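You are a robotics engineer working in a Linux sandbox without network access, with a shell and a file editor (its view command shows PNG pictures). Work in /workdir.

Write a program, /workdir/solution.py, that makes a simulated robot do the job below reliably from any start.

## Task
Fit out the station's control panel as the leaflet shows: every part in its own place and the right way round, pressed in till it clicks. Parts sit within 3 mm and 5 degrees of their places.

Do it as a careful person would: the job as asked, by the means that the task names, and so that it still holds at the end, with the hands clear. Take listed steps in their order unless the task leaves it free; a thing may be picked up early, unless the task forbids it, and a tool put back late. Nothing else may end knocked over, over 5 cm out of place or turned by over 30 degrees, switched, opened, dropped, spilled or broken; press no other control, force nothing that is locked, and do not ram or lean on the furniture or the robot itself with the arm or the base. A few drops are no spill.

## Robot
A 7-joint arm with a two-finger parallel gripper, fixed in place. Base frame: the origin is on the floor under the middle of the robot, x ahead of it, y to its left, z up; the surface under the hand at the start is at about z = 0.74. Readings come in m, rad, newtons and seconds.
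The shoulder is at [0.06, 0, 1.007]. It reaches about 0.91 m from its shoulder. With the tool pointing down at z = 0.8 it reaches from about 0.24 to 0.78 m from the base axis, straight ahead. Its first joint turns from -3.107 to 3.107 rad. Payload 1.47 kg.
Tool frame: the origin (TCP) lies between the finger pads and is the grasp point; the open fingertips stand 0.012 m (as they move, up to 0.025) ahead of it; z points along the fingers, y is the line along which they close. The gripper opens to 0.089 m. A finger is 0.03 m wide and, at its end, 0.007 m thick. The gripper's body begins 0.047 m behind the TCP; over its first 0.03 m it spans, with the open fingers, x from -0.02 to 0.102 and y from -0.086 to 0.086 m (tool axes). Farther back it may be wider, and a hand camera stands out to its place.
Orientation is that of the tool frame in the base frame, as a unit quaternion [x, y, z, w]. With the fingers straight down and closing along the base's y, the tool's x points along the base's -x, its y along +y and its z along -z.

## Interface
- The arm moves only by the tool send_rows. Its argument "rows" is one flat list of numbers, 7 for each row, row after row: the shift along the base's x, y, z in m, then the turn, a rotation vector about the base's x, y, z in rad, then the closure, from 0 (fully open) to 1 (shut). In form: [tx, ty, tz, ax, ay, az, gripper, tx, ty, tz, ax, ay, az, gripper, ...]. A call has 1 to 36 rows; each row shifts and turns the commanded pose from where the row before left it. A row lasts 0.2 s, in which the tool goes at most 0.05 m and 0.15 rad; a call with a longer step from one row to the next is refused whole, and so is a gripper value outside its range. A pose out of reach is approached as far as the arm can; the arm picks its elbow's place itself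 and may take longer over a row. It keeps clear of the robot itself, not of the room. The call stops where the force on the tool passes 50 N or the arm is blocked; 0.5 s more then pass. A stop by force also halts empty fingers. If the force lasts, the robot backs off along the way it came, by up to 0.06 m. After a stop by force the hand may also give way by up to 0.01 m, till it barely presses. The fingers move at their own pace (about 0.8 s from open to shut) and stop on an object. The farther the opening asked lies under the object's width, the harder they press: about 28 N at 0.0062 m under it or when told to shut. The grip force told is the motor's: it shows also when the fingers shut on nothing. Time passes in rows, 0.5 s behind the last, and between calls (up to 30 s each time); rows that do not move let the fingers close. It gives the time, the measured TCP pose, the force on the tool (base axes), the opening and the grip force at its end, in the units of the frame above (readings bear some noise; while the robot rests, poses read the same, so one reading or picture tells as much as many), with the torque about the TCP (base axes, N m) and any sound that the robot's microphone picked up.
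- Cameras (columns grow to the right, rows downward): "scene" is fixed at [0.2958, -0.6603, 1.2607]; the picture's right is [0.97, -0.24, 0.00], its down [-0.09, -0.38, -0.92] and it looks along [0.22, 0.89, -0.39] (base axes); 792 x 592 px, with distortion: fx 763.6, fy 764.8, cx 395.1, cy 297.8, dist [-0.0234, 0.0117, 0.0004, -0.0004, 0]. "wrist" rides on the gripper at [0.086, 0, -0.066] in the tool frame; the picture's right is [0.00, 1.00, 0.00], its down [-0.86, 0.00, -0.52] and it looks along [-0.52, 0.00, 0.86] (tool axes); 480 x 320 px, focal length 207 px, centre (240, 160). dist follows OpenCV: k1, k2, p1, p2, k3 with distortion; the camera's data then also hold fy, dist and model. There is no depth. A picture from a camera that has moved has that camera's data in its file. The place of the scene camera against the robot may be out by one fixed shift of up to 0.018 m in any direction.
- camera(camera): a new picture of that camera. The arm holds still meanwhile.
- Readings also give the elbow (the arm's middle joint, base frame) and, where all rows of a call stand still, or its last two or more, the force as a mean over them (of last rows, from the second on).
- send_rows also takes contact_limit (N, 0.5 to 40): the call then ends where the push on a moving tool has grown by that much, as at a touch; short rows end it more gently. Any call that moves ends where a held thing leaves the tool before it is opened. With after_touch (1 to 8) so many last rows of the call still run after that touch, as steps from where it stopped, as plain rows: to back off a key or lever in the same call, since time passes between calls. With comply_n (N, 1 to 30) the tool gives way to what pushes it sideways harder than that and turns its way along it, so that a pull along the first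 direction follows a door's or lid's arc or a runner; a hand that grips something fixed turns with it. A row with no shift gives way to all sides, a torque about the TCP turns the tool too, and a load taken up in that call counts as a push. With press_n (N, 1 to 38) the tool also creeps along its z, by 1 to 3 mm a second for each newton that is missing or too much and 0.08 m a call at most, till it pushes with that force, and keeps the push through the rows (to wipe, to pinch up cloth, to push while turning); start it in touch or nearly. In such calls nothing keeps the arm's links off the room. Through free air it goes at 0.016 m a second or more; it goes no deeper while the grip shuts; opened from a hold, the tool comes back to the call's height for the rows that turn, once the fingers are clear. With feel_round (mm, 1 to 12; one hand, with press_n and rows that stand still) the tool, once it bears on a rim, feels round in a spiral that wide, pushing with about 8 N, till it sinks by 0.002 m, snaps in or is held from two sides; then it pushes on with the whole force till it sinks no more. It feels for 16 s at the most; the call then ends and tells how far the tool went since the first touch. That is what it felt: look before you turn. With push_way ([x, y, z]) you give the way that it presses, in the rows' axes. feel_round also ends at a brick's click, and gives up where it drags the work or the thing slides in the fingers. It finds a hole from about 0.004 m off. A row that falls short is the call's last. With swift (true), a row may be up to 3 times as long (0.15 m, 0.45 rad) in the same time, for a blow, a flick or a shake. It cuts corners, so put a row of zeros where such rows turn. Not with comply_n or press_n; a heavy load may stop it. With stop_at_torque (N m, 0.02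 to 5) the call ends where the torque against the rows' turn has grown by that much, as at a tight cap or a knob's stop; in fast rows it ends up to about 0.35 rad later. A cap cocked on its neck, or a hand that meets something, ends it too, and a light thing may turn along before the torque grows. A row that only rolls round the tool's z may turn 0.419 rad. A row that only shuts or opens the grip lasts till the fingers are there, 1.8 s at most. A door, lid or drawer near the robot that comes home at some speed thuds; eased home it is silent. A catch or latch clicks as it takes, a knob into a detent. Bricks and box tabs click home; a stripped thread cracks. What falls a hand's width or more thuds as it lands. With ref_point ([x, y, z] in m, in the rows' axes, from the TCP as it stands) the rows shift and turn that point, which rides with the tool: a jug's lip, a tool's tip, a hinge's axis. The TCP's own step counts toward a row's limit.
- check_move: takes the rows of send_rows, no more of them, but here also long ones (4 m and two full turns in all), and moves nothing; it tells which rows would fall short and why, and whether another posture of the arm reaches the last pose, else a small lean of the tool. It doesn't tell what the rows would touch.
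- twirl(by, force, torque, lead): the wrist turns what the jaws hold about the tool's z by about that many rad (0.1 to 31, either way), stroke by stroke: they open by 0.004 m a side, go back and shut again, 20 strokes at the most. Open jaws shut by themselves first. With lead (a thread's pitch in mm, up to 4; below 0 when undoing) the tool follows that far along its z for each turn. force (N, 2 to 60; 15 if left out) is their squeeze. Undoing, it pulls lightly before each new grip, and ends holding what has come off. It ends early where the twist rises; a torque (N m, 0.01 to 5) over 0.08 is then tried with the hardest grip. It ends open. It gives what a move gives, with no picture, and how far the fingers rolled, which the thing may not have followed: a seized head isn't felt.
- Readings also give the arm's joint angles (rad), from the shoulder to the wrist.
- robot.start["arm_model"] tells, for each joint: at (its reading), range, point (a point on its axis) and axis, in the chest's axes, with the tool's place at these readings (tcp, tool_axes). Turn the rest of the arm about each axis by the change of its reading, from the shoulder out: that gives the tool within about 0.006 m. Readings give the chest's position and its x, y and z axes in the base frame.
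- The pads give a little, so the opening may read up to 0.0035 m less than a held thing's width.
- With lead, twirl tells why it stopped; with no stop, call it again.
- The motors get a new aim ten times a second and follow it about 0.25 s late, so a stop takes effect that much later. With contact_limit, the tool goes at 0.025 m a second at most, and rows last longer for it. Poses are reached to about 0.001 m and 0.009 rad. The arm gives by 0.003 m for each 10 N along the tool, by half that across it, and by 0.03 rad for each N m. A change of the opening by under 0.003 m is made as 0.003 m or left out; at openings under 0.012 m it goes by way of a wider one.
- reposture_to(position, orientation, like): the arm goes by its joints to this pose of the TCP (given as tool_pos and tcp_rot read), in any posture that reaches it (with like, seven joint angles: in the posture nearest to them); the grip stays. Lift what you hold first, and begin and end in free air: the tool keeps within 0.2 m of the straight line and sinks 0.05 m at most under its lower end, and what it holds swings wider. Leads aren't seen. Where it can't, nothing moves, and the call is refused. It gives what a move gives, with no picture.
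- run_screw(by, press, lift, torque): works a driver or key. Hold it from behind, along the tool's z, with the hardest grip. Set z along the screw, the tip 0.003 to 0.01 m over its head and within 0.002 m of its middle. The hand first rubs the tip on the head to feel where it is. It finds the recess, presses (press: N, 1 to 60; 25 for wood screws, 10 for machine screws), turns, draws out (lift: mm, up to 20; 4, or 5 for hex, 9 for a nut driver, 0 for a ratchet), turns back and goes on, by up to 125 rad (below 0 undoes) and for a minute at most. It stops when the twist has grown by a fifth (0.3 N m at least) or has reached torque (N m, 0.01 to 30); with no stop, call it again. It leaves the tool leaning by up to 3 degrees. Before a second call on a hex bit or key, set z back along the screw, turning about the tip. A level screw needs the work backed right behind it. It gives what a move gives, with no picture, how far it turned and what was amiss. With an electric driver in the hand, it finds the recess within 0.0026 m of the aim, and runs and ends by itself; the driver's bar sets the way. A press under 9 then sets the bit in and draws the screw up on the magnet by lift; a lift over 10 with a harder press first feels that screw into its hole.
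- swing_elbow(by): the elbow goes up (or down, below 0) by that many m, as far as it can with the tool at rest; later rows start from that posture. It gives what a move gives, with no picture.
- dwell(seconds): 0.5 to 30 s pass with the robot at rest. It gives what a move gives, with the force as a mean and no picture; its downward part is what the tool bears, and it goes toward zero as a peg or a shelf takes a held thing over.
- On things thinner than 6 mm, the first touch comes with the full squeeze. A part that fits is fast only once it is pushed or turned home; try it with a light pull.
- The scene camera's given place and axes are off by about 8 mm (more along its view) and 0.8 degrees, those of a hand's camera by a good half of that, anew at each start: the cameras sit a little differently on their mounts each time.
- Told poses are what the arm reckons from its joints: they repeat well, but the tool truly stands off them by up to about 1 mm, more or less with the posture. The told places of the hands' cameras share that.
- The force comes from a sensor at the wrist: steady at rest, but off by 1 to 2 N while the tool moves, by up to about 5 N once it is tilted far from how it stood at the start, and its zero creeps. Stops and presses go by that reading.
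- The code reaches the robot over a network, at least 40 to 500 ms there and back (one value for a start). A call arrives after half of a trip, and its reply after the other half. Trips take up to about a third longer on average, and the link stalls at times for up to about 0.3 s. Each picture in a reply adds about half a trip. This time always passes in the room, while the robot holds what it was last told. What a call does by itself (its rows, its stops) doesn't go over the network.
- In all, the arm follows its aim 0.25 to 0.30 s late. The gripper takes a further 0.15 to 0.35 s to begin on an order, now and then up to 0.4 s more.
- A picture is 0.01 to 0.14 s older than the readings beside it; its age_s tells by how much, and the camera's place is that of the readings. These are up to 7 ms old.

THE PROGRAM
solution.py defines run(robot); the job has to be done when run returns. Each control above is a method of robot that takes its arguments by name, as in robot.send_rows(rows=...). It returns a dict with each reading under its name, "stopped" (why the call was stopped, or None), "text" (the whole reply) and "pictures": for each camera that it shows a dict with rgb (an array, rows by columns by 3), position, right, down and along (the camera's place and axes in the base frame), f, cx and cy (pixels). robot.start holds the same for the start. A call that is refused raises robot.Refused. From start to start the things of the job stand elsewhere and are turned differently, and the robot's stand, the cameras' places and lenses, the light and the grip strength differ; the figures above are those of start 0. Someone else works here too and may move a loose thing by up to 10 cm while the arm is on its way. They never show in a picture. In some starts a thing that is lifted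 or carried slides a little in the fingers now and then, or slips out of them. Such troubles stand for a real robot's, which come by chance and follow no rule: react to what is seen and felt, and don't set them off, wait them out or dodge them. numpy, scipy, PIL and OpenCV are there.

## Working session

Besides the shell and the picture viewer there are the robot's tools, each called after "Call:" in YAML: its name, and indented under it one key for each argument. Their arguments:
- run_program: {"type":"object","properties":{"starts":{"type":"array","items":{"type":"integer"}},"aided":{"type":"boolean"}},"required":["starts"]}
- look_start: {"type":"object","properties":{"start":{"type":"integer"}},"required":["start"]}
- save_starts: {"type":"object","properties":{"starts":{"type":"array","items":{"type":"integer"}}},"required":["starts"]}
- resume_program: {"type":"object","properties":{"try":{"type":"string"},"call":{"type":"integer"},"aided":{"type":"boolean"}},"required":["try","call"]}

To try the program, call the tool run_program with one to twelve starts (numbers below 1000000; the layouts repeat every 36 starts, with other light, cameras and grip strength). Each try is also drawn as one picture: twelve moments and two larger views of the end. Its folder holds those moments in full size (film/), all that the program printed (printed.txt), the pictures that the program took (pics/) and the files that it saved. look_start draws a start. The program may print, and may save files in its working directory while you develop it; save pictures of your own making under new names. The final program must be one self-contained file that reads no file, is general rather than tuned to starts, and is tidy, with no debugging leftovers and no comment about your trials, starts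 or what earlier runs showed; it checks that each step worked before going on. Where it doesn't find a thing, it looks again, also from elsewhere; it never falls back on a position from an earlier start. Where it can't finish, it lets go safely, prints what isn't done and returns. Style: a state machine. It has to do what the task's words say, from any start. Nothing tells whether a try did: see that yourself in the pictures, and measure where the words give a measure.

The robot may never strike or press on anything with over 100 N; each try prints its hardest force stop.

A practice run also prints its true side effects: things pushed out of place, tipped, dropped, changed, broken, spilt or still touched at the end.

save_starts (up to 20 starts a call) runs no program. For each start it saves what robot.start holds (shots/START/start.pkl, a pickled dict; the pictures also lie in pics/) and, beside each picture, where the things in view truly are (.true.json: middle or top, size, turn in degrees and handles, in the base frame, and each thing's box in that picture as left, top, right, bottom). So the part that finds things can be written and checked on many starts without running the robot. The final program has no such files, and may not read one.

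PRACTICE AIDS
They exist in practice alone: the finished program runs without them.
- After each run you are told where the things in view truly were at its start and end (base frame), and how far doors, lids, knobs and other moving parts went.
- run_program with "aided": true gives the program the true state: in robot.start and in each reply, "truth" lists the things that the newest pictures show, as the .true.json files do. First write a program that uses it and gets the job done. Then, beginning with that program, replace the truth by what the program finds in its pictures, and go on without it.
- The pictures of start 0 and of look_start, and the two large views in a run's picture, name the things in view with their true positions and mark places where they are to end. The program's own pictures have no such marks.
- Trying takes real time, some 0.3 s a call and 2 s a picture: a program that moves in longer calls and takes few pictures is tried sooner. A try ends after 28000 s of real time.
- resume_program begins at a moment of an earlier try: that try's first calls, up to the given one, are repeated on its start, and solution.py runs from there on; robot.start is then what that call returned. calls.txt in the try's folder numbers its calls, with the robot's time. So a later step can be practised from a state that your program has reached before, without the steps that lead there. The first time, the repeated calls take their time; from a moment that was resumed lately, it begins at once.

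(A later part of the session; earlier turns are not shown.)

```bash
cd /workdir && cat src/c_vision.py src/d_find.py
```

```text
# ---------------------------------------------------------------- pictures and edge fitting

def opponent(rgb):
    """Brightness, red against green, and green against blue."""
    return rgb @ np.array([[1 / 3, 1, 0], [1 / 3, -1, 1], [1 / 3, 0, -1]], np.float32)


BIN_LOW, BIN_SIZE, BIN_COUNT = np.array([0, -150, -141]), np.array([6, 3, 3]), np.array([48, 120, 115])


def colour_table():
    """The log likelihood of every binned colour for each material, under any shade and glare."""
    shades = {1.25: 0.4, 1.1: 1.5, 0.95: 2, 0.8: 1.2, 0.65: 0.8, 0.5: 0.6, 0.35: 0.25}
    glares = {0: 1, 35: 0.5, 60: 0.2, 90: 0.08, 125: 0.04, 160: 0.02}
    table = []
    for name, rgb in zip(COLOUR_NAMES, PALETTE):
        if name == 'bench':
            looks = [(rgb.mean() * k + (rgb - rgb.mean()) * k ** 0.4, w) for k, w in shades.items()]
        else:
            looks = [(np.hypot(rgb * k, g), w * u) for k, w in shades.items() for g, u in glares.items()]
        means, weights = opponent(np.array([a for a, _ in looks])), np.array([w for _, w in looks])
        tint = 3 + 0.05 * np.linalg.norm(means[:, 1:], axis=1)
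        bells = []
        for k, spread in enumerate((8 + 0.04 * means[:, 0], tint, tint)):
            z = (BIN_LOW[k] + BIN_SIZE[k] * np.arange(BIN_COUNT[k]) - means[:, k, None]) / spread[:, None]
            bells.append((1 + z ** 2 / 6) ** -3.5 / (2.6 * spread[:, None]))
        density = (bells[0].T * weights / weights.sum()) @ (bells[1][:, :, None] * bells[2][:, None]).reshape(len(looks), -1)
        table.append(np.log(density.ravel() + 1e-8).astype(np.float32))
    return np.array(table)


COLOUR_TABLE = colour_table()
BEST_COLOUR = COLOUR_TABLE.max(0)
PROOF = 3.0


class View:
    """A wrist picture.  Its camera is the told one, put right by the mount's measured error."""

    def __init__(self, picture, tool, opening, mount):
        axes = np.array([picture['right'], picture['down'], picture['along']], float).T
        self.told = pose(Rotation.from_matrix(axes).as_matrix(), picture['position'])
        self.f, self.centre = picture['f'], np.array([picture['cx'], picture['cy']]) - 0.5
        self.raw = np.asarray(picture['rgb'], np.float32)
        self.image = self.raw
        self.height, self.width = self.raw.shape[:2]
        self.tool, self.opening, self.mount = tool, opening, mount
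        self.hand = (Shape(grown(finger_boxes(opening), 1), 50), tool)
        self.pixels = np.indices((self.width, self.height)).T
        self.code = self.blind = self.bare = self.ground = self.top = None

    @property
    def camera(self):
        return self.told @ self.mount

    def balance(self, gain):
        """Scale the channels so that the bench has its usual colour, and bin the colours."""
        self.image = self.raw * np.float32(gain)
        bins = np.clip(np.rint((opponent(self.image) - BIN_LOW) / BIN_SIZE), 0, BIN_COUNT - 1).astype(int)
        self.code = np.ravel_multi_index(bins.transpose(2, 0, 1), BIN_COUNT)

    def silhouettes(self, shape, T):
        """Outline, colour and top height of each box of a shape, the lowest first."""
        corners = carry(T, shape.corners[shape.bulky])
        pixels, depth = self.project(corners)
        tops = corners[..., 2].max(1)
        for i in np.argsort(tops):
            if depth[i].min() > 0.005:
                yield cv2.convexHull(np.rint(pixels[i]).astype(np.int32)), int(shape.colour[shape.bulky[i]]), tops[i]

    def expect(self, things):
        """Note what each pixel would show if there were only these things (shape, pose)."""
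        self.ground, self.top = self.bare.copy(), np.zeros(self.bare.shape, np.float32)
        for shape, T in sorted(things, key=lambda thing: carry(thing[1], thing[0].corners)[..., 2].max()):
            for outline, colour, top in self.silhouettes(shape, T):
                cv2.fillConvexPoly(self.ground, outline, colour)
                cv2.fillConvexPoly(self.top, outline, float(top))

    def evidence(self, points, colours):
        """How much better these colours at these points explain the picture than what is expected there.

        Also tells which of the points the picture can say anything about.
        """
        pixels, depth = self.project(points)
        u = np.clip(np.rint(pixels[..., 0]), 0, self.width - 1).astype(int)
        v = np.clip(np.rint(pixels[..., 1]), 0, self.height - 1).astype(int)
        code, seen = self.code[v, u], self.shows(pixels, 0) & (depth > 0.02) & ~self.blind[v, u]
        likely = COLOUR_TABLE[colours, code]
        proof = np.minimum(likely - COLOUR_TABLE[self.ground[v, u], code], PROOF)
        proof = np.maximum(np.minimum(proof, PROOF - 0.7 * (BEST_COLOUR[code] - likely - 1)), -PROOF)
        seen &= (points[..., 2] > self.top[v, u]) | (proof > 1)
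        return proof * seen, seen

    def project(self, points):
        """Pixels and depths of points in the base frame."""
        local = carry(inverse(self.camera), points)
        depth = np.maximum(local[..., 2], 1e-3)
        return local[..., :2] / depth[..., None] * self.f + self.centre, local[..., 2]

    def rays(self, pixels):
        flat = (np.asarray(pixels, float) - self.centre) / self.f
        return np.concatenate([flat, np.ones_like(flat[..., :1])], -1) @ self.camera[:3, :3].T

    def onto(self, pixels, z):
        """Where the pixels' rays meet the level plane at height z."""
        rays, eye = self.rays(pixels), self.camera[:3, 3]
        return eye + rays * (z - eye[2]) / np.minimum(rays[..., 2:], -1e-3)

    def shows(self, pixels, border=2):
        return np.all((pixels >= border) & (pixels < np.array([self.width, self.height]) - 1 - border), -1)

    def hidden(self, points, blockers):
        """Which points lie behind the fingers or one of the blockers (shape, pose)."""
        eye = self.camera[:3, 3]
        out = np.zeros(len(points), bool)
        rays = unit(points - eye)
        for shape, T in [self.hand] + list(blockers):
            offset = carry(T, shape.middle) - eye
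            reach = max(offset @ offset - shape.size @ shape.size / 4, 0)
            near = np.flatnonzero(rays @ offset >= np.sqrt(reach)) if reach else np.arange(len(points))
            if len(near):
                back = inverse(T)
                out[near] |= shape.cast(carry(back, eye), (points[near] - eye) @ T[:3, :3])[0] < 0.995
        return out


def sample(image, pixels):
    """Bilinear values of an image at an array of pixels with two leading dimensions."""
    pixels = np.asarray(pixels, np.float32)
    return cv2.remap(image, pixels, None, cv2.INTER_LINEAR, borderMode=cv2.BORDER_REPLICATE)


class Outline:
    """The edges of a shape that a view should show, and the colour step expected across each."""

    def __init__(self, view, shape, T, blockers=(), on_bench=True):
        eye = carry(inverse(T), view.camera[:3, 3])
        rays = shape.edge_point - eye
        pixels, depth = view.project(carry(T, shape.edge_point))
        facing = (rays * shape.edge_side < 0).any(1)
        index = np.flatnonzero(view.shows(pixels, 4) & (depth > 0.02) & facing)
        rays, depth = rays[index], depth[index]
        across = unit(np.cross(np.eye(3)[shape.edge_axis[index]], rays))
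        offset = across * (0.8 * depth / view.f)[:, None]
        hits = [shape.cast(eye, rays + s * offset) for s in (-1, 1)]
        own = [(box_ == shape.edge_owner[index]) & (np.abs(t - 1) * depth < 4 * MM) for t, box_, _ in hits]
        covered = [(t - 1) * depth < -4 * MM for t, _, _ in hits]
        colours = [np.where(np.isfinite(t), shape.colour[box_], 0) for t, box_, _ in hits]
        backdrop = ~np.isfinite(hits[0][0]) | ~np.isfinite(hits[1][0])
        alike = (colours[0] == colours[1]) & (hits[0][2] == hits[1][2])
        keep = (own[0] | own[1]) & ~covered[0] & ~covered[1] & ~alike
        for s in (-2.5, 2.5):
            keep[keep] &= ~view.hidden(carry(T, (eye + rays + s * offset)[keep]), blockers)
        step = (PALETTE[colours[1]] - PALETTE[colours[0]])[keep]
        signed = np.linalg.norm(step, axis=1) > 55
        if not on_bench:
            signed &= ~backdrop[keep]
        self.view, self.index = view, index[keep]
        self.points, self.across = shape.edge_point[self.index], across[keep]
        self.along = np.eye(3)[shape.edge_axis[self.index]]
        self.step, self.signed = unit(step), signed
        self.weight = np.where((colours[0] == colours[1])[keep], 0.4, 1.0)

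    def search(self, T, reach):
        """Look across each edge for the picture's own edge, up to reach pixels away."""
        view, world = self.view, carry(T, self.points)
        pixels = view.project(world)[0]
        tangent = unit(view.project(world + self.along @ T[:3, :3].T * MM)[0] - pixels)
        normal = tangent[:, ::-1] * (1, -1)
        outward = view.project(world + self.across @ T[:3, :3].T * MM)[0] - pixels
        normal *= np.sign(np.sum(normal * outward, 1))[:, None]
        s = np.arange(-np.ceil(reach) - 1.5, np.ceil(reach) + 1.6, 0.5)
        line = pixels[:, None] + normal[:, None] * s[:, None]
        profile = sum(sample(view.image, line + k * tangent[:, None]) for k in (-1, 0, 1)) / 3
        slope = profile[:, 3:] - profile[:, :-3]
        s = s[3:] - 0.75
        size = np.linalg.norm(slope, axis=2)
        power = np.where(self.signed[:, None], np.einsum('nsc,nc->ns', slope, self.step), size)
        mid = power[:, 1:-1]
        peak = (mid >= power[:, :-2]) & (mid > power[:, 2:]) & (mid > 0)
        merit = np.sqrt(np.maximum(mid, 0)) * peak * np.exp(-0.5 * (s[1:-1] / (0.7 * reach)) ** 2)
        best, rows = merit.argmax(1) + 1, np.arange(len(pixels))
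        a, b, c = (power[rows, best + k] for k in (-1, 0, 1))
        shift = s[best] + 0.5 * np.clip(0.5 * (a - c) / np.minimum(a - 2 * b + c, -1e-6), -0.5, 0.5)
        self.normal, self.found = normal, pixels + normal * shift[:, None]
        self.trust = np.clip((b - 4) / 16, 0, 1) * (merit.max(1) > 0) * self.weight

    def errors(self, T):
        """Pixel errors, the points in the base frame, and each error's gradient by its point."""
        view, world = self.view, carry(T, self.points)
        pixels, depth = view.project(world)
        flat = (pixels - view.centre) / view.f
        local = np.c_[self.normal, -np.sum(self.normal * flat, 1)] * (view.f / depth)[:, None]
        return np.sum((pixels - self.found) * self.normal, 1), world, local @ view.camera[:3, :3].T


def robust(errors, scale):
    return np.maximum(1 - (errors / scale) ** 2, 0) ** 2


def nudged(T, step, pivot):
    R = turn(step[3:])
    return pose(R @ T[:3, :3], R @ (T[:3, 3] - pivot) + pivot + step[:3])


def fit_edges(views, shape, T, slack, reaches=(5, 3, 2, 1.5), blockers=(), on_bench=True, axes=None):
    """Refine a pose.  slack: how far it may move (3 shifts, 3 turns) along axes (the base's).

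    Returns the pose and the share of the expected edges that the pictures bear out.
    """
    basis = np.kron(np.eye(2), np.eye(3) if axes is None else axes)
    prior = basis @ np.diag(1 / np.square(slack)) @ basis.T
    moved, share = np.zeros(6), 0.0
    for reach in reaches:
        outlines = [o for o in (Outline(v, shape, T, blockers, on_bench) for v in views) if len(o.points) > 5]
        if not outlines:
            return T, 0.0
        for outline in outlines:
            outline.search(T, reach)
        trust = np.concatenate([o.trust for o in outlines])
        for _ in range(3):
            errors, world, gradient = (np.concatenate(a) for a in zip(*(o.errors(T) for o in outlines)))
            pivot = carry(T, shape.middle)
            J = np.c_[gradient, np.cross(world - pivot, gradient)]
            w = trust * robust(errors, 1.2 * reach)
            step = -np.linalg.solve(J.T @ (J * w[:, None]) + prior, J.T @ (w * errors) + prior @ moved)
            T, moved = nudged(T, step, pivot), moved + step
        share = np.sum(trust * robust(errors, 2.0)) / sum(o.weight.sum() for o in outlines)
    return T, float(share)


def fit_mount(views, shape, T, mount, reaches):
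    """Refine a level thing's pose together with the camera mount's error, which is changed in place.

    The thing's height is left alone until the search has narrowed.
    """
    share = 0.0
    for reach in reaches:
        slack = [0.05, 0.05, 0.01 if reach < 3 else 1e-7, 1e-7, 1e-7, 0.2] + [0.01] * 3 + [0.02] * 3
        prior = np.diag(1 / np.square(slack))
        outlines = [o for o in (Outline(v, shape, T) for v in views) if len(o.points) > 5]
        for outline in outlines:
            outline.search(T, reach)
        for _ in range(3):
            H, g, good = prior.copy(), np.zeros(12), 0.0
            for outline in outlines:
                errors, world, gradient = outline.errors(T)
                camera = outline.view.camera
                local, local_gradient = carry(inverse(camera), world), gradient @ camera[:3, :3]
                J = np.c_[gradient, np.cross(world - T[:3, 3], gradient),
                          -local_gradient, -np.cross(local, local_gradient)]
                w = outline.trust * robust(errors, 1.2 * reach)
                H += J.T @ (J * w[:, None])
                g += J.T @ (w * errors)
                good += np.sum(outline.trust * robust(errors, 2.0))
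            step = -np.linalg.solve(H, g)
            T = nudged(T, step[:6], T[:3, 3])
            mount[:] = mount @ pose(turn(step[9:]), step[6:9])
        share = good / max(sum(o.weight.sum() for o in outlines), 1)
    return T, float(share)



# ---------------------------------------------------------------- finding things

def match_panel(view, shape):
    """Match the panel's top view against a picture at every heading, then fit its edges."""
    cell, height = 0.005, 0.025
    x, y = np.meshgrid(np.arange(-0.17, 0.171, cell), np.arange(-0.12, 0.121, cell))
    reach, which, _ = shape.cast(UP * 5, np.c_[x.ravel(), y.ravel(), np.full(x.size, height - 5)])
    template = PALETTE[np.where(np.isfinite(reach), shape.colour[which], 0)].reshape(*x.shape, 3)
    template = cv2.GaussianBlur(template, (0, 0), 1.0)
    middle = view.onto(view.centre, BENCH_Z + height)
    x, y = np.meshgrid(*[np.arange(-0.55, 0.551, cell)] * 2)
    grid = np.stack([x, y, 0 * x], -1)
    image, best = cv2.GaussianBlur(view.raw, (0, 0), 1.5), (-1.0, None)
    for yaw in np.radians(np.arange(0, 360, 3)):
        T = pose(turn(UP * yaw), middle)
        match = cv2.matchTemplate(sample(image, view.project(carry(T, grid))[0]), template, cv2.TM_CCOEFF_NORMED)
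        _, score, _, (column, row) = cv2.minMaxLoc(match)
        if score > best[0]:
            at = grid[row + template.shape[0] // 2, column + template.shape[1] // 2]
            best = score, T @ pose(None, at - UP * height)
    T, _ = fit_edges([view], shape, best[1], (0.02, 0.02, 1e-6, 1e-6, 1e-6, 0.1), (4, 3, 2, 1.5))
    return T, best[0]


def weigh(views, shape, T, shifts=np.zeros((1, 3)), n=16):
    """The evidence for a shape at a pose, moved by each of the shifts, and how much of it is seen.

    Both are areas summed over the views, so their ratio runs from -PROOF to PROOF.
    """
    total, seen = np.zeros(len(shifts)), np.full(len(shifts), 1e-9)
    for view in views:
        points, colours, area = shape.seen_from(carry(inverse(T), view.camera[:3, 3]), n)
        if len(points):
            proof, shown = view.evidence(carry(T, points) + shifts[:, None], colours)
            total, seen = total + area * proof.mean(1), seen + area * shown.mean(1)
    return total, seen


def resting(shape, up, yaw, at):
    """The pose of a shape on the bench with its axis up pointing upward and its middle over at."""
    other = np.roll(np.abs(up), 1)
    R = turn(UP * yaw) @ np.array([other, np.cross(up, other), up])
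    return pose(R, np.array([at[0], at[1], BENCH_Z + np.abs(up) @ shape.size / 2]) - R @ shape.middle)


def upper_side(T):
    """The shape's own axis that points most nearly upward."""
    k = np.argmax(np.abs(T[2, :3]))
    return np.eye(3)[k] * np.sign(T[2, k])


def spun(shape, T, rotvec):
    return nudged(T, np.r_[0, 0, 0, rotvec], carry(T, shape.middle))


def level_grid(reach, count):
    line = np.linspace(-reach, reach, count)
    return np.array([(x, y, 0) for x in line for y in line])


def best_of(views, shape, poses, shifts, keep=1, n=16):
    """The poses, each at its best shift, that have the most evidence."""
    found = []
    for T in poses:
        total = weigh(views, shape, T, shifts, n)[0]
        found.append((total.max(), shifted(T, shifts[total.argmax()])))
    return [T for _, T in sorted(found, key=lambda f: -f[0])[:keep]]


def climb(views, shape, T, reach, angle, rounds=3):
    """Slide and spin a thing on the bench to where its evidence peaks."""
    for k in range(rounds):
        poses = [spun(shape, T, UP * a * angle / 2 ** k) for a in (0, -1, 1)]
        T = best_of(views, shape, poses, level_grid(reach / 2 ** k, 5), n=26)[0]
    return T


def showing(views, point, count):
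    """The views that show a point best."""
    merit = []
    for view in views:
        pixel, depth = view.project(point)
        clear = depth > 0.03 and view.shows(pixel, 8) and not view.blind[int(pixel[1]), int(pixel[0])]
        merit.append(clear / np.linalg.norm(point - view.camera[:3, 3]))
    return [views[i] for i in np.argsort(merit)[::-1][:count] if merit[i] > 0]


def hints(views, colour, points, spread, count):
    """Places in a grid of points where the views show a colour that nothing known explains."""
    total, seen = np.zeros(points.shape[:2]), np.zeros(points.shape[:2])
    for view in views:
        proof, shown = view.evidence(points, COLOUR_NAMES.index(colour))
        total, seen = total + np.maximum(proof, 0), seen + shown
    mean = ndimage.gaussian_filter(total / np.maximum(seen, 1), spread)
    peaks = (mean == ndimage.maximum_filter(mean, 5)) & (mean > 0.4)
    return points[peaks][np.argsort(-mean[peaks])[:count]]


def find_leaflet(views, panel):
    """The pose of the leaflet, which leans behind the panel, or None."""
    strip, sheet = leaflet_shape(FILM, 110), leaflet_shape(FILM, 297)
    lean = turn(-EX * LEAFLET_LEAN)
    poses = [panel @ pose(turn(UP * a) @ lean, (0, 0.22, 0.005)) for a in np.radians(np.arange(-40, 41, 4))]
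    T = climb(views, strip, best_of(views, strip, poses, level_grid(0.2, 27), n=20)[0], 0.012, 0.04)
    fits = [fit_edges(views, sheet, shifted(T, T[:3, 0] * along), (0.02, 0.02, 1e-5, 1e-5, 1e-5, 0.05), (8, 5, 3, 2))
            for along in (0, -0.02, 0.02, -0.04, 0.04)]
    T, share = max(fits, key=lambda fit: fit[1])
    return T if share > 0.45 else None


ON_BENCH = (0.004, 0.004, 0.0003, 0.002, 0.002, 0.15)
HALF_TURNS = [np.zeros(3)] + list(np.pi * np.eye(3))


def judge(views, shape, T):
    """The mean evidence over what is seen of a shape, and the evidence for each view."""
    total, seen = weigh(views, shape, T, n=44)
    return float(total[0] / seen[0]), float(total[0] / max(len(views), 1))


def settle(views, shape, T, blockers):
    """Fit a resting thing closely, each of the four ways round that fill the same box; the best wins."""
    fits = []
    for half_turn in HALF_TURNS:
        S, share = fit_edges(views, shape, spun(shape, T, T[:3, :3] @ half_turn), ON_BENCH, (4, 2.5, 1.5), blockers)
        match = judge(views, shape, S)[0]
        fits.append((match + share - 0.06 * half_turn.any(), S, match, share))
    note('   ways', [round(f[0], 2) for f in fits]) if len(views) == 1 else None
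    return max(fits, key=lambda fit: fit[0])[1:]


def convincing(match, share):
    return match > 1.0 and match + 2 * share > 2.3


def recognise(views, shape, T, blockers):
    """Settle a thing; where the fit is doubtful, also try it spun by quarter turns."""
    fits = []
    for quarter in 0, 2, 1, 3:
        S = climb(views, shape, spun(shape, T, UP * quarter * np.pi / 2), 0.009, 0.15, rounds=4)
        fits.append(settle(views, shape, S, blockers))
        if fits[-1][2] > 0.72:
            break
    return max(fits, key=lambda fit: fit[1] + 2 * fit[2] + 0.1 * (fit is fits[0]))


IN_HAND = (0.003, 0.0003, 0.0007, 0.01, 0.06, 0.02)


def fit_held(view, shape, held):
    """Measure a held thing's pose in the tool frame; if it isn't as expected, look how it may have slid."""
    def fit(T, slack):
        return fit_edges([view], shape, T, slack, (4, 2.5, 1.5, 1.5), on_bench=False, axes=view.tool[:3, :3])

    T = view.tool @ held
    fits = [fit(T, IN_HAND)]
    if fits[0][1] < 0.62:
        shifts = level_grid(0.014, 15) @ view.tool[:3, [0, 2, 1]].T
        poses = [spun(shape, T, view.tool[:3, 1] * a) for a in np.radians(np.arange(-36, 37, 4))]
        fits += [fit(S, np.multiply(IN_HAND, (1, 1, 5, 1, 2, 1))) for S in best_of([view], shape, poses, shifts, 6, 24)]
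    T, share = max(fits, key=lambda f: f[1] + 0.05 * (f is fits[0]))
    return inverse(view.tool) @ T, share
```

```bash
cd /workdir && cat src/e_arm.py src/f_room.py src/g_scene.py
```

```text
# ---------------------------------------------------------------- the arm

EASY_LOW = np.array([-2.9, -1.9, 0, 0.25, -2.0, 0.35, -2.65])
EASY_HIGH = np.array([2.9, 1.9, 0, 3.0, 2.0, 2.8, 2.65])
FULL_OPENING = 0.0888
CAMERA_AXES = np.array([[0, 1, 0], [-0.8556, 0, -0.5176], [-0.5176, 0, 0.8556]]).T
CAMERA_PLACE = np.array([0.086, 0, -0.066])


class Arm:
    """Kinematics for many poses at once, kept to easy postures: elbow up, wrist unflipped."""

    def __init__(self, start):
        model, chest = start['arm_model'], np.array(start['chest axes']).T
        self.rest = np.array(model['at'])
        self.axes = unit(np.array(model['axis']) @ chest.T)
        self.points = np.array(model['point']) @ chest.T + start['chest position']
        self.tool = pose(Rotation.from_matrix(chest @ np.array(model['tool_axes']).T).as_matrix(),
                         chest @ model['tcp'] + start['chest position'])
        self.shoulder = self.points[0]
        self.skew = np.cross(np.eye(3), self.axes[:, None])

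    def forward(self, postures):
        """Tool poses, and a point on each joint's axis and its direction."""
        n = len(postures)
        R, t = np.tile(np.eye(3), (n, 1, 1)), np.zeros((n, 3))
        points, axes = np.empty((n, 7, 3)), np.empty((n, 7, 3))
        for i, K in enumerate(self.skew):
            angle = (postures[:, i] - self.rest[i])[:, None, None]
            points[:, i], axes[:, i] = R @ self.points[i] + t, R @ self.axes[i]
            R = R @ (np.eye(3) + np.sin(angle) * K + (1 - np.cos(angle)) * K @ K)
            t = points[:, i] - R @ self.points[i]
        frames = np.tile(np.eye(4), (n, 1, 1))
        frames[:, :3, :3], frames[:, :3, 3] = R, t
        return frames @ self.tool, points, axes

    def solve(self, tools):
        """Postures for tool poses, and whether each one reaches its pose."""
        tools = np.asarray(tools)
        wrist = tools[:, :3, 3] - 0.25 * tools[:, :3, 2] - self.shoulder
        q = np.tile([0, 0.2, 0, 1.5, 0, 1.3, 0], (len(tools), 1))
        q[:, 0] = np.arctan2(wrist[:, 1], wrist[:, 0])
        spin = np.arctan2(tools[:, 1, 0] + tools[:, 0, 1], tools[:, 0, 0] - tools[:, 1, 1])
        q[:, 6] = wrap(q[:, 0] - spin)
        for _ in range(14):
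            now, points, axes = self.forward(q)
            twist = Rotation.from_matrix(tools[:, :3, :3] @ now[:, :3, :3].transpose(0, 2, 1)).as_rotvec()
            error = np.c_[tools[:, :3, 3] - now[:, :3, 3], 0.3 * twist]
            J = np.concatenate([np.cross(axes, now[:, None, :3, 3] - points), 0.3 * axes], 2)
            J[:, 2] = 0
            step = np.linalg.solve(J @ J.transpose(0, 2, 1) + 1e-4 * np.eye(7), J @ error[..., None])[..., 0]
            q = np.clip(q + step / np.maximum(1, 2 * np.abs(step).max(1))[:, None], EASY_LOW, EASY_HIGH)
        return q, np.linalg.norm(error, axis=1) < 0.3 * MM


def strain(postures):
    """A cost that grows as a posture nears the bounds of the easy ones."""
    room = np.minimum(postures - EASY_LOW, EASY_HIGH - postures)[:, 3:]
    return np.sum(np.maximum(1 - room / [0.4, 0.9, 0.5, 0.7], 0) ** 2, 1)


def pointing_down(yaw, lean=0.0):
    """Tool axes with x at this heading; a lean above zero raises the camera's side."""
    return turn(UP * yaw) @ np.diag([1.0, -1, -1]) @ turn(EY * lean)


def viewing(target, distance, yaw, lean):
    """The tool pose from which the wrist camera has the target a little above its picture's middle."""
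    R = pointing_down(yaw, lean)
    return pose(R, target - R @ (CAMERA_PLACE + distance * CAMERA_AXES @ unit(np.array([0, -0.15, 1]))))


class Fault(Exception):
    """A move did not end where it should."""


class Hand:
    """Moves the tool and takes pictures.  aim is the commanded pose, which the tool follows only roughly."""

    def __init__(self, robot):
        self.robot, self.reply = robot, robot.start
        self.closure = 0.0
        self.mount = np.eye(4)
        self.aim, self.clicked = self.tool, False

    @property
    def tool(self):
        return pose(Rotation.from_quat(self.reply['tcp_rot']).as_matrix(), self.reply['tool_pos'])

    @property
    def opening(self):
        return self.reply['gripper_width']

    @property
    def posture(self):
        return np.array(self.reply['joint angles'])

    def send(self, steps, **options):
        rows = [float(v) for step in steps for v in (*step, self.closure)]
        self.reply = self.robot.send_rows(rows=rows, **options)
        self.clicked |= any(word in str(self.reply.get('heard')) for word in ('snap', 'click'))
        for step in steps:
            self.aim = pose(turn(step[3:]) @ self.aim[:3, :3], self.aim[:3, 3] + step[:3])
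        followed = not self.reply['stopped'] and gap_between(self.aim, self.tool)[0] < 3 * MM
        self.aim = blend(self.aim, self.tool, 0.25 if followed else 1)
        return self.reply

    def rest(self, rows=1, **options):
        return self.send([np.zeros(6)] * rows, **options)

    def set_opening(self, opening):
        """Takes effect with the next rows."""
        self.closure = float(np.clip(1 - opening / FULL_OPENING, 0, 1))

    def follow(self, legs, **options):
        """Go through the legs, each a list of poses and the longest row in m.  Tells why it stopped, if it did."""
        steps, at = [], self.aim
        for poses, stride in legs:
            for T in paced([at] + list(poses), stride):
                steps.append(np.r_[T[:3, 3] - at[:3, 3], turn_of(T[:3, :3] @ at[:3, :3].T)])
                at = T
        for first in range(0, len(steps), 36):
            if self.send(steps[first:first + 36], **options)['stopped']:
                break
        return self.reply['stopped']

    def straight(self, goal, stride, **options):
        return self.follow([([goal], stride)], **options)

    def reposture(self, T, posture):
        try:
            self.reply = self.robot.reposture_to(position=T[:3, 3].tolist(), like=posture.tolist(),
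                                                 orientation=Rotation.from_matrix(T[:3, :3]).as_quat().tolist())
        except self.robot.Refused:
            return False
        self.aim = self.tool
        return not self.reply['stopped']

    def picture(self):
        return View(self.robot.camera(camera='wrist')['pictures']['wrist'], self.tool, self.opening, self.mount)


def blend(A, B, s):
    return pose(turn(s * turn_of(B[:3, :3] @ A[:3, :3].T)) @ A[:3, :3], A[:3, 3] + s * (B[:3, 3] - A[:3, 3]))


def paced(poses, stride):
    """The ends of the rows along a chain of poses, easing in and out."""
    sizes = [max(d / stride, a / min(0.14, 6 * stride)) for d, a in map(gap_between, poses, poses[1:])]
    along = np.r_[0, np.cumsum(sizes)]
    weights = np.ones(1)
    while weights.sum() < along[-1]:
        k = np.arange(len(weights) + 1)
        weights = np.minimum(1, 0.45 * (1 + np.minimum(k, k[::-1])))
    places = np.interp(np.cumsum(weights) / weights.sum() * along[-1], along, np.arange(len(poses)))
    whole = np.minimum(places.astype(int), len(poses) - 2)
    return [blend(poses[i], poses[i + 1], s - i) for i, s in zip(whole, places)]


# ---------------------------------------------------------------- room to move
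# A solid is an oriented box, held as five rows: its three axes, its centre and its half sizes.

AMPLE = 0.02
LYING_HEIGHT = 0.04


def solids(lo, hi):
    lo, hi = np.atleast_2d(lo), np.atleast_2d(hi)
    return np.concatenate([np.tile(np.eye(3), (len(lo), 1, 1)), (lo + hi)[:, None] / 2, (hi - lo)[:, None] / 2], 1)


def placed(boxes, T):
    """The solids at one pose, or at each of several."""
    out = np.tile(boxes, T.shape[:-2] + (1, 1, 1))
    out[..., :4, :] = boxes[:, :4] @ np.swapaxes(T[..., None, :3, :3], -1, -2)
    out[..., 3, :] += T[..., None, :3, 3]
    return out


def extent(boxes):
    """Half sizes along the base's axes."""
    return np.sum(np.abs(boxes[..., :3, :]) * boxes[..., 4, :, None], -2)


def lowest(boxes):
    return (boxes[..., 3, 2] - extent(boxes)[..., 2]).min(-1)


def clearance(moving, fixed):
    """For each set of moving solids, the least gap to the fixed ones, counted up to AMPLE."""
    near, reach, span = True, extent(moving), extent(fixed)
    for k in range(3):
        near = near & (np.abs(moving[:, :, 3, k, None] - fixed[:, 3, k]) < reach[..., k, None] + span[:, k] + AMPLE)
    which, i, j = np.nonzero(near)
    a, b = moving[which, i], fixed[j]
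    crossed = unit(np.cross(a[:, :3, None], b[:, None, :3]).reshape(-1, 9, 3))
    lines = np.concatenate([a[:, :3], b[:, :3], crossed], 1).transpose(0, 2, 1)
    gaps = np.abs((a[:, 3:4] - b[:, 3:4]) @ lines) - sum(c[:, 4:] @ np.abs(c[:, :3] @ lines) for c in (a, b))
    out = np.full(len(moving), AMPLE)
    np.minimum.at(out, which, np.where(np.abs(lines).sum(1) > 0.5, gaps[:, 0], -1).max(1))
    return out


def hand_solids(*openings):
    """The hand with its fingers at each of the openings; the housing has a margin round it."""
    boxes = sum(map(finger_boxes, openings), grown(body_boxes(), 3))
    return solids(*(np.array([b[k] for b in boxes]) * MM for k in (0, 1)))


def with_arm(arm, postures, boxes):
    """The hand's solids at each posture, together with cubes round the wrist and forearm."""
    tools, points, _ = arm.forward(postures)
    cubes = placed(solids(*np.multiply.outer([-1, 1], np.outer([0.06, 0.055, 0.045, 0.045], np.ones(3)))), tools)
    elbow, wrist = points[:, 3], points[:, 4]
    cubes[:, :, 3] = np.stack([tools[:, :3, 3] - 0.24 * tools[:, :3, 2], wrist,
                               (2 * wrist + elbow) / 3, (wrist + 2 * elbow) / 3], 1)
    return np.concatenate([placed(boxes, tools), cubes], 1)


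def route(arm, start, goal, boxes, fixed):
    """Legs from one tool pose to another by the lowest way that keeps clear, or None."""
    ends = np.array([start, goal])
    first, last = arm.solve(ends)[0]
    for level, radius in ((0, 1), (0.13, 1), (0.17, 1), (0.21, 1), (0.27, 1), (0.27, 0.5), (0.36, 1), (0.36, 0.42)):
        raised = ends.copy()
        raised[:, 2, 3] = np.maximum(ends[:, 2, 3], BENCH_Z + level)
        out = raised[:, :2, 3] - arm.shoulder[:2]
        raised[:, :2, 3] -= unit(out) * np.maximum(np.linalg.norm(out, axis=1, keepdims=True) - radius, 0)
        corners = [first, *arm.solve(raised)[0], last]
        legs = [np.linspace(a, b, 2 + int(np.abs(b - a).max() / 0.04))
                for a, b in zip(corners, corners[1:]) if np.abs(b - a).max() > 1e-3] or [np.array([first, last])]
        swept = with_arm(arm, np.vstack(legs), boxes)
        gaps = np.minimum(clearance(swept, fixed), lowest(swept) - BENCH_Z - LYING_HEIGHT)
        from_ends = np.arange(len(gaps)) * 0.002
        needed = np.minimum(0.75 * AMPLE, np.minimum(gaps[0] + from_ends, gaps[-1] + from_ends[::-1]) - 2.5 * MM)
        if np.all(gaps >= needed):
            legs = [list(arm.forward(leg[1:])[0]) for leg in legs]
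            legs[-1][-1] = goal
            return [(leg, 0.047) for leg in legs]
    return None


# ---------------------------------------------------------------- the scene

class Part:
    """A part: its seat on the panel or on its host (mm), and how deep it plugs in there."""

    def __init__(self, name, colour, shape, seat, depth, host=None):
        self.name, self.colour, self.shape, self.host = name, colour, shape, host
        self.seat, self.depth = pose(None, np.array(seat) * MM), depth * MM
        self.solid = solids(*shape.bounds)
        self.pose = self.last_seen = None
        self.fitted = self.given_up = False
        self.setbacks = 0

    @property
    def middle(self):
        return carry(self.pose, self.shape.middle)

    def lose(self):
        self.last_seen, self.pose = self.middle, None


def leaflet_parts():
    """The parts in the order of the leaflet's steps."""
    modules = [Part(name + ' module', colour, module_shape(width, top, colour, crown), (x, RACK_Y, BAY_FLOOR), 8)
               for (x, width), (name, colour, top, crown) in zip(BAYS, (
                   ('power', 'grey', 56, 'socket'), ('processor', 'coal', 56, 'slot'),
                   ('input', 'green', 56, 'socket'), ('output', 'red', 56, 'socket'),
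                   ('analogue', 'blue', 56, 'socket'), ('end', 'white', 36, None)))]
    terminals = [Part(f'terminal block of the {host.name}', colour, terminal_shape(colour), (0, CROWN_Y, 56), 6, host)
                 for host, colour in zip(modules[:1] + modules[2:5], ('amber', 'green', 'red', 'blue'))]
    card = Part('memory card', 'yellow', card_shape(), (0, CROWN_Y, 56), 10.5, modules[1])
    relays = [Part(f'relay {k + 1}', 'orange', relay_shape(), (x, RAIL_Y, RELAY_TOP - 7), 7)
              for k, x in enumerate(RELAY_X)]
    fuses = [Part(colour + ' fuse carrier', colour, fuse_shape(colour), (x, RAIL_Y, FUSE_FLOOR), 7)
             for x, colour in zip(FUSE_X, ('purple', 'yellow', 'white'))]
    return modules + terminals + [card] + relays + fuses, card


class Scene:
    """What is known of the bench and the things on it."""

    CELL = 0.006

    def __init__(self, shoulder):
        self.parts, self.card = leaflet_parts()
        self.panel_shape, self.holder_shape = panel_shape(), holder_shape(False)
        self.leaflet_block = leaflet_shape(170, 300)
        self.panel = self.leaflet = self.holder = self.bench = None
        self.gain = np.ones(3)
        self.shoulder = shoulder * (1, 1, 0) + UP * BENCH_Z
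        x, y = np.meshgrid(np.arange(-0.4, 0.95, self.CELL), np.arange(-0.95, 0.95, self.CELL), indexing='ij')
        self.grid = self.shoulder + np.stack([x, y, 0 * x], -1)

    @property
    def loose(self):
        return [part for part in self.parts if not part.fitted and not part.given_up]

    @property
    def lost(self):
        return [part for part in self.loose if part.pose is None]

    def seat_of(self, part, panel=None):
        panel = self.panel if panel is None else panel
        return (self.seat_of(part.host, panel) if part.host else panel) @ part.seat

    def things(self, *without):
        out = [(self.panel_shape, self.panel), (self.holder_shape, self.holder)]
        out += [(part.shape, part.pose) for part in self.parts if part not in without]
        return [(shape, T) for shape, T in out if T is not None]

    def obstacles(self, *without):
        out = [solids(self.shoulder - (0.07, 0.07, 0), self.shoulder + (0.07, 0.07, 0.33))]
        for shape, T in (self.panel_shape, self.panel), (self.holder_shape, self.holder):
            if T is not None:
                out.append(placed(solids(shape.lo[shape.bulky], shape.hi[shape.bulky]), T))
        if self.leaflet is None:
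            out.append(placed(solids((-0.45, 0.2, 0), (0.45, 0.6, 0.27)), self.panel))
        else:
            out.append(placed(solids(*self.leaflet_block.bounds), self.leaflet))
        out += [placed(part.solid, part.pose) for part in self.parts if part not in without and part.pose is not None]
        return np.vstack(out)

    def assembly(self, part):
        """The panel with what is fitted to it, with the edges round a part's seat only."""
        boxes = list(self.panel_shape.boxes)
        for other in self.parts:
            if other.fitted:
                boxes += moved_boxes(other.shape.boxes, self.seat_of(other, np.eye(4))[:3, 3] / MM)
        return Shape(boxes).keep_edges_near(self.seat_of(part, np.eye(4))[:3, 3], 0.065)

    def height_round(self, part):
        """How far the things round a part's seat stand above that seat."""
        seat, boxes = self.seat_of(part), self.obstacles(part)
        column = placed(solids(part.shape.bounds[0], part.shape.bounds[1] + UP * 0.2), seat)
        near = clearance(boxes[:, None], column) < 0.012
        return (boxes[near, 3, 2] + extent(boxes[near])[:, 2]).max() - seat[2, 3]

    def expect(self, views, *without):
        for view in views:
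            view.expect(self.things(*without))

    def margin_on_bench(self, points):
        """How far inside the bench's edge the points lie."""
        inward = unit(np.roll(self.bench, -1, 0) - self.bench)[:, ::-1] * (-1, 1)
        return (points[..., :2] @ inward.T - np.sum(self.bench * inward, 1)).min(-1)

    def prepare(self, view):
        """Mask what a view can't show of the bench, and balance its colours by the bench."""
        blind = np.zeros((view.height, view.width), np.uint8)
        for outline, _, _ in view.silhouettes(*view.hand):
            cv2.fillConvexPoly(blind, outline, 1)
        if self.leaflet is not None:
            eye, rays = view.camera[:3, 3], view.rays(view.pixels.reshape(-1, 2))
            reach = self.leaflet_block.cast(carry(inverse(self.leaflet), eye), rays @ self.leaflet[:3, :3])[0]
            blind |= (np.isfinite(reach) & (eye[2] + np.minimum(reach, 9) * rays[:, 2] > BENCH_Z)).reshape(blind.shape)
        view.blind = ndimage.binary_dilation(blind, iterations=2)
        ground = view.onto(view.pixels, BENCH_Z)
        if self.bench is None:
            x, y, _ = carry(inverse(self.panel), ground).transpose(2, 0, 1)
            sure, view.bare = (np.abs(x) < 0.5) & (np.abs(y + 0.03) < 0.14), np.zeros_like(blind)
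        else:
            inside = self.margin_on_bench(ground)
            sure, view.bare = inside > 0.01, np.uint8(inside < 0) * np.uint8(COLOUR_NAMES.index('floor'))
        view.expect(self.things())
        sure &= (view.top == 0) & ~view.blind
        if sure.sum() > 4000:
            self.gain = PALETTE[0] / np.median(view.raw[sure], 0)
        view.balance(self.gain)
        return view

    def map_bench(self, views):
        """The bench's outline: the hull of the bench-coloured ground that adjoins the panel."""
        votes = np.zeros(self.grid.shape[:2])
        for view in views:
            pixels, depth = view.project(self.grid)
            plain = (COLOUR_TABLE[0, view.code] > BEST_COLOUR[view.code] - 0.5) & (view.image.mean(2) > 75)
            verdict = np.where(view.blind, 0, np.where(plain, 1, -0.5)).astype(np.float32)
            votes += sample(verdict, pixels) * view.shows(pixels) * (depth > 0.02)
        labels, _ = ndimage.label(ndimage.binary_opening(votes > 0, iterations=2))
        close = np.linalg.norm(self.grid - self.panel[:3, 3], axis=2) < 0.25
        chosen = np.flatnonzero(np.bincount(labels[close])[1:] > 60) + 1
        points = self.grid[np.isin(labels, chosen)][:, :2].astype(np.float32)
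        self.bench = cv2.approxPolyDP(cv2.convexHull(points), 0.004, True)[:, 0].astype(float)

    def review(self, views, *without):
        """Forget the places of loose parts which these views show not to be there."""
        for part in self.loose:
            if part.pose is None or part in without:
                continue
            near = [view for view in showing(views, part.middle, 4)
                    if np.linalg.norm(view.camera[:3, 3] - part.middle) < 0.4]
            if near:
                self.expect(near, part)
                total, seen = weigh(near, part.shape, part.pose, n=30)
                if seen[0] > 0.5 * part.shape.size.prod() / part.shape.size.max() and total[0] < 0.8 * seen[0]:
                    note('missing', part.name, total[0] / seen[0])
                    part.lose()

    def refit(self, views, part):
        """Measure a resting part anew.  Tells whether it is still there."""
        self.expect(views, part)
        blockers = self.things(part)
        if part is self.card:
            shape, on_holder = holder_shape(True), pose(None, UP * CARD_FLOOR * MM)
            self.holder, share = fit_edges(views, shape, self.holder, ON_BENCH, (4, 2.5, 1.5), blockers[:1])
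            T = self.holder @ on_holder
            match = judge(views, part.shape, T)[0]
        else:
            T, match, share = recognise(views, part.shape, part.pose, blockers)
        note('refit', part.name, gap_between(T, part.pose), upper_side(T), match, share)
        if convincing(match, share):
            part.pose = T
        else:
            part.lose()
        return part.pose is not None

    def hunt(self, views, shape, colour, sides):
        """Resting poses of a shape that explain what the known things leave unexplained, the best first."""
        self.expect(views)
        fixed, own = self.obstacles(), solids(*shape.bounds)
        points = self.grid + UP * 0.7 * shape.size.min()
        on_panel = np.all(np.abs(carry(inverse(self.panel), points)[..., :2]) < self.panel_shape.size[:2] / 2, -1)
        points[on_panel | (self.margin_on_bench(points) < -0.012), 2] = 9
        shifts, found = level_grid(0.3 * shape.size.max(), 7), []
        for seed in hints(views, colour, points, shape.size.min() / 4 / self.CELL, 6):
            near = showing(views, seed, 3)
            poses = [resting(shape, up, yaw, seed) for up in sides for yaw in np.radians(np.arange(0, 360, 18))]
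            for T in best_of(near, shape, poses, shifts, keep=len(sides) + 1, n=12):
                T = climb(near, shape, T, 0.003, 0.15)
                match, weight = judge(near, shape, T)
                if (match > 1.0 and self.margin_on_bench(carry(T, shape.middle)) > -0.005
                        and clearance(placed(own, T[None]), fixed)[0] > -0.008):
                    found.append((weight, T))
        return [T for _, T in sorted(found, key=lambda f: -f[0])]

    def locate(self, views, sides):
        """Look for the parts whose places aren't known, the large ones first, with these sides up."""
        for part in sorted(self.lost, key=lambda part: -part.shape.size.max()):
            if part is self.card:
                self.locate_card(views)
                continue
            for T in self.hunt(views, part.shape, part.colour, sides)[:3]:
                near = showing(views, carry(T, part.shape.middle), 4)
                T, match, share = recognise(near, part.shape, T, self.things())
                note('locate', part.name, T[:3, 3], upper_side(T), match, share)
                if convincing(match, share):
                    part.pose = T
                    break

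    def locate_card(self, views):
        """Look for the card in its holder."""
        shape, known, self.holder = holder_shape(True), self.holder, None
        for T in self.hunt(views, shape, self.card.colour, (UP,)) if known is None else [known]:
            near = showing(views, T[:3, 3], 4)
            self.expect(near)
            T, share = fit_edges(near, shape, T, ON_BENCH, (3, 2, 1.5), self.things())
            card = T @ pose(None, UP * CARD_FLOOR * MM)
            note('holder', T[:3, 3], share, judge(near, shape, T), judge(near, self.card.shape, card))
            if convincing(min(judge(near, shape, T)[0], judge(near, self.card.shape, card)[0]), share):
                known, self.card.pose = T, card
                break
        self.holder = known
```

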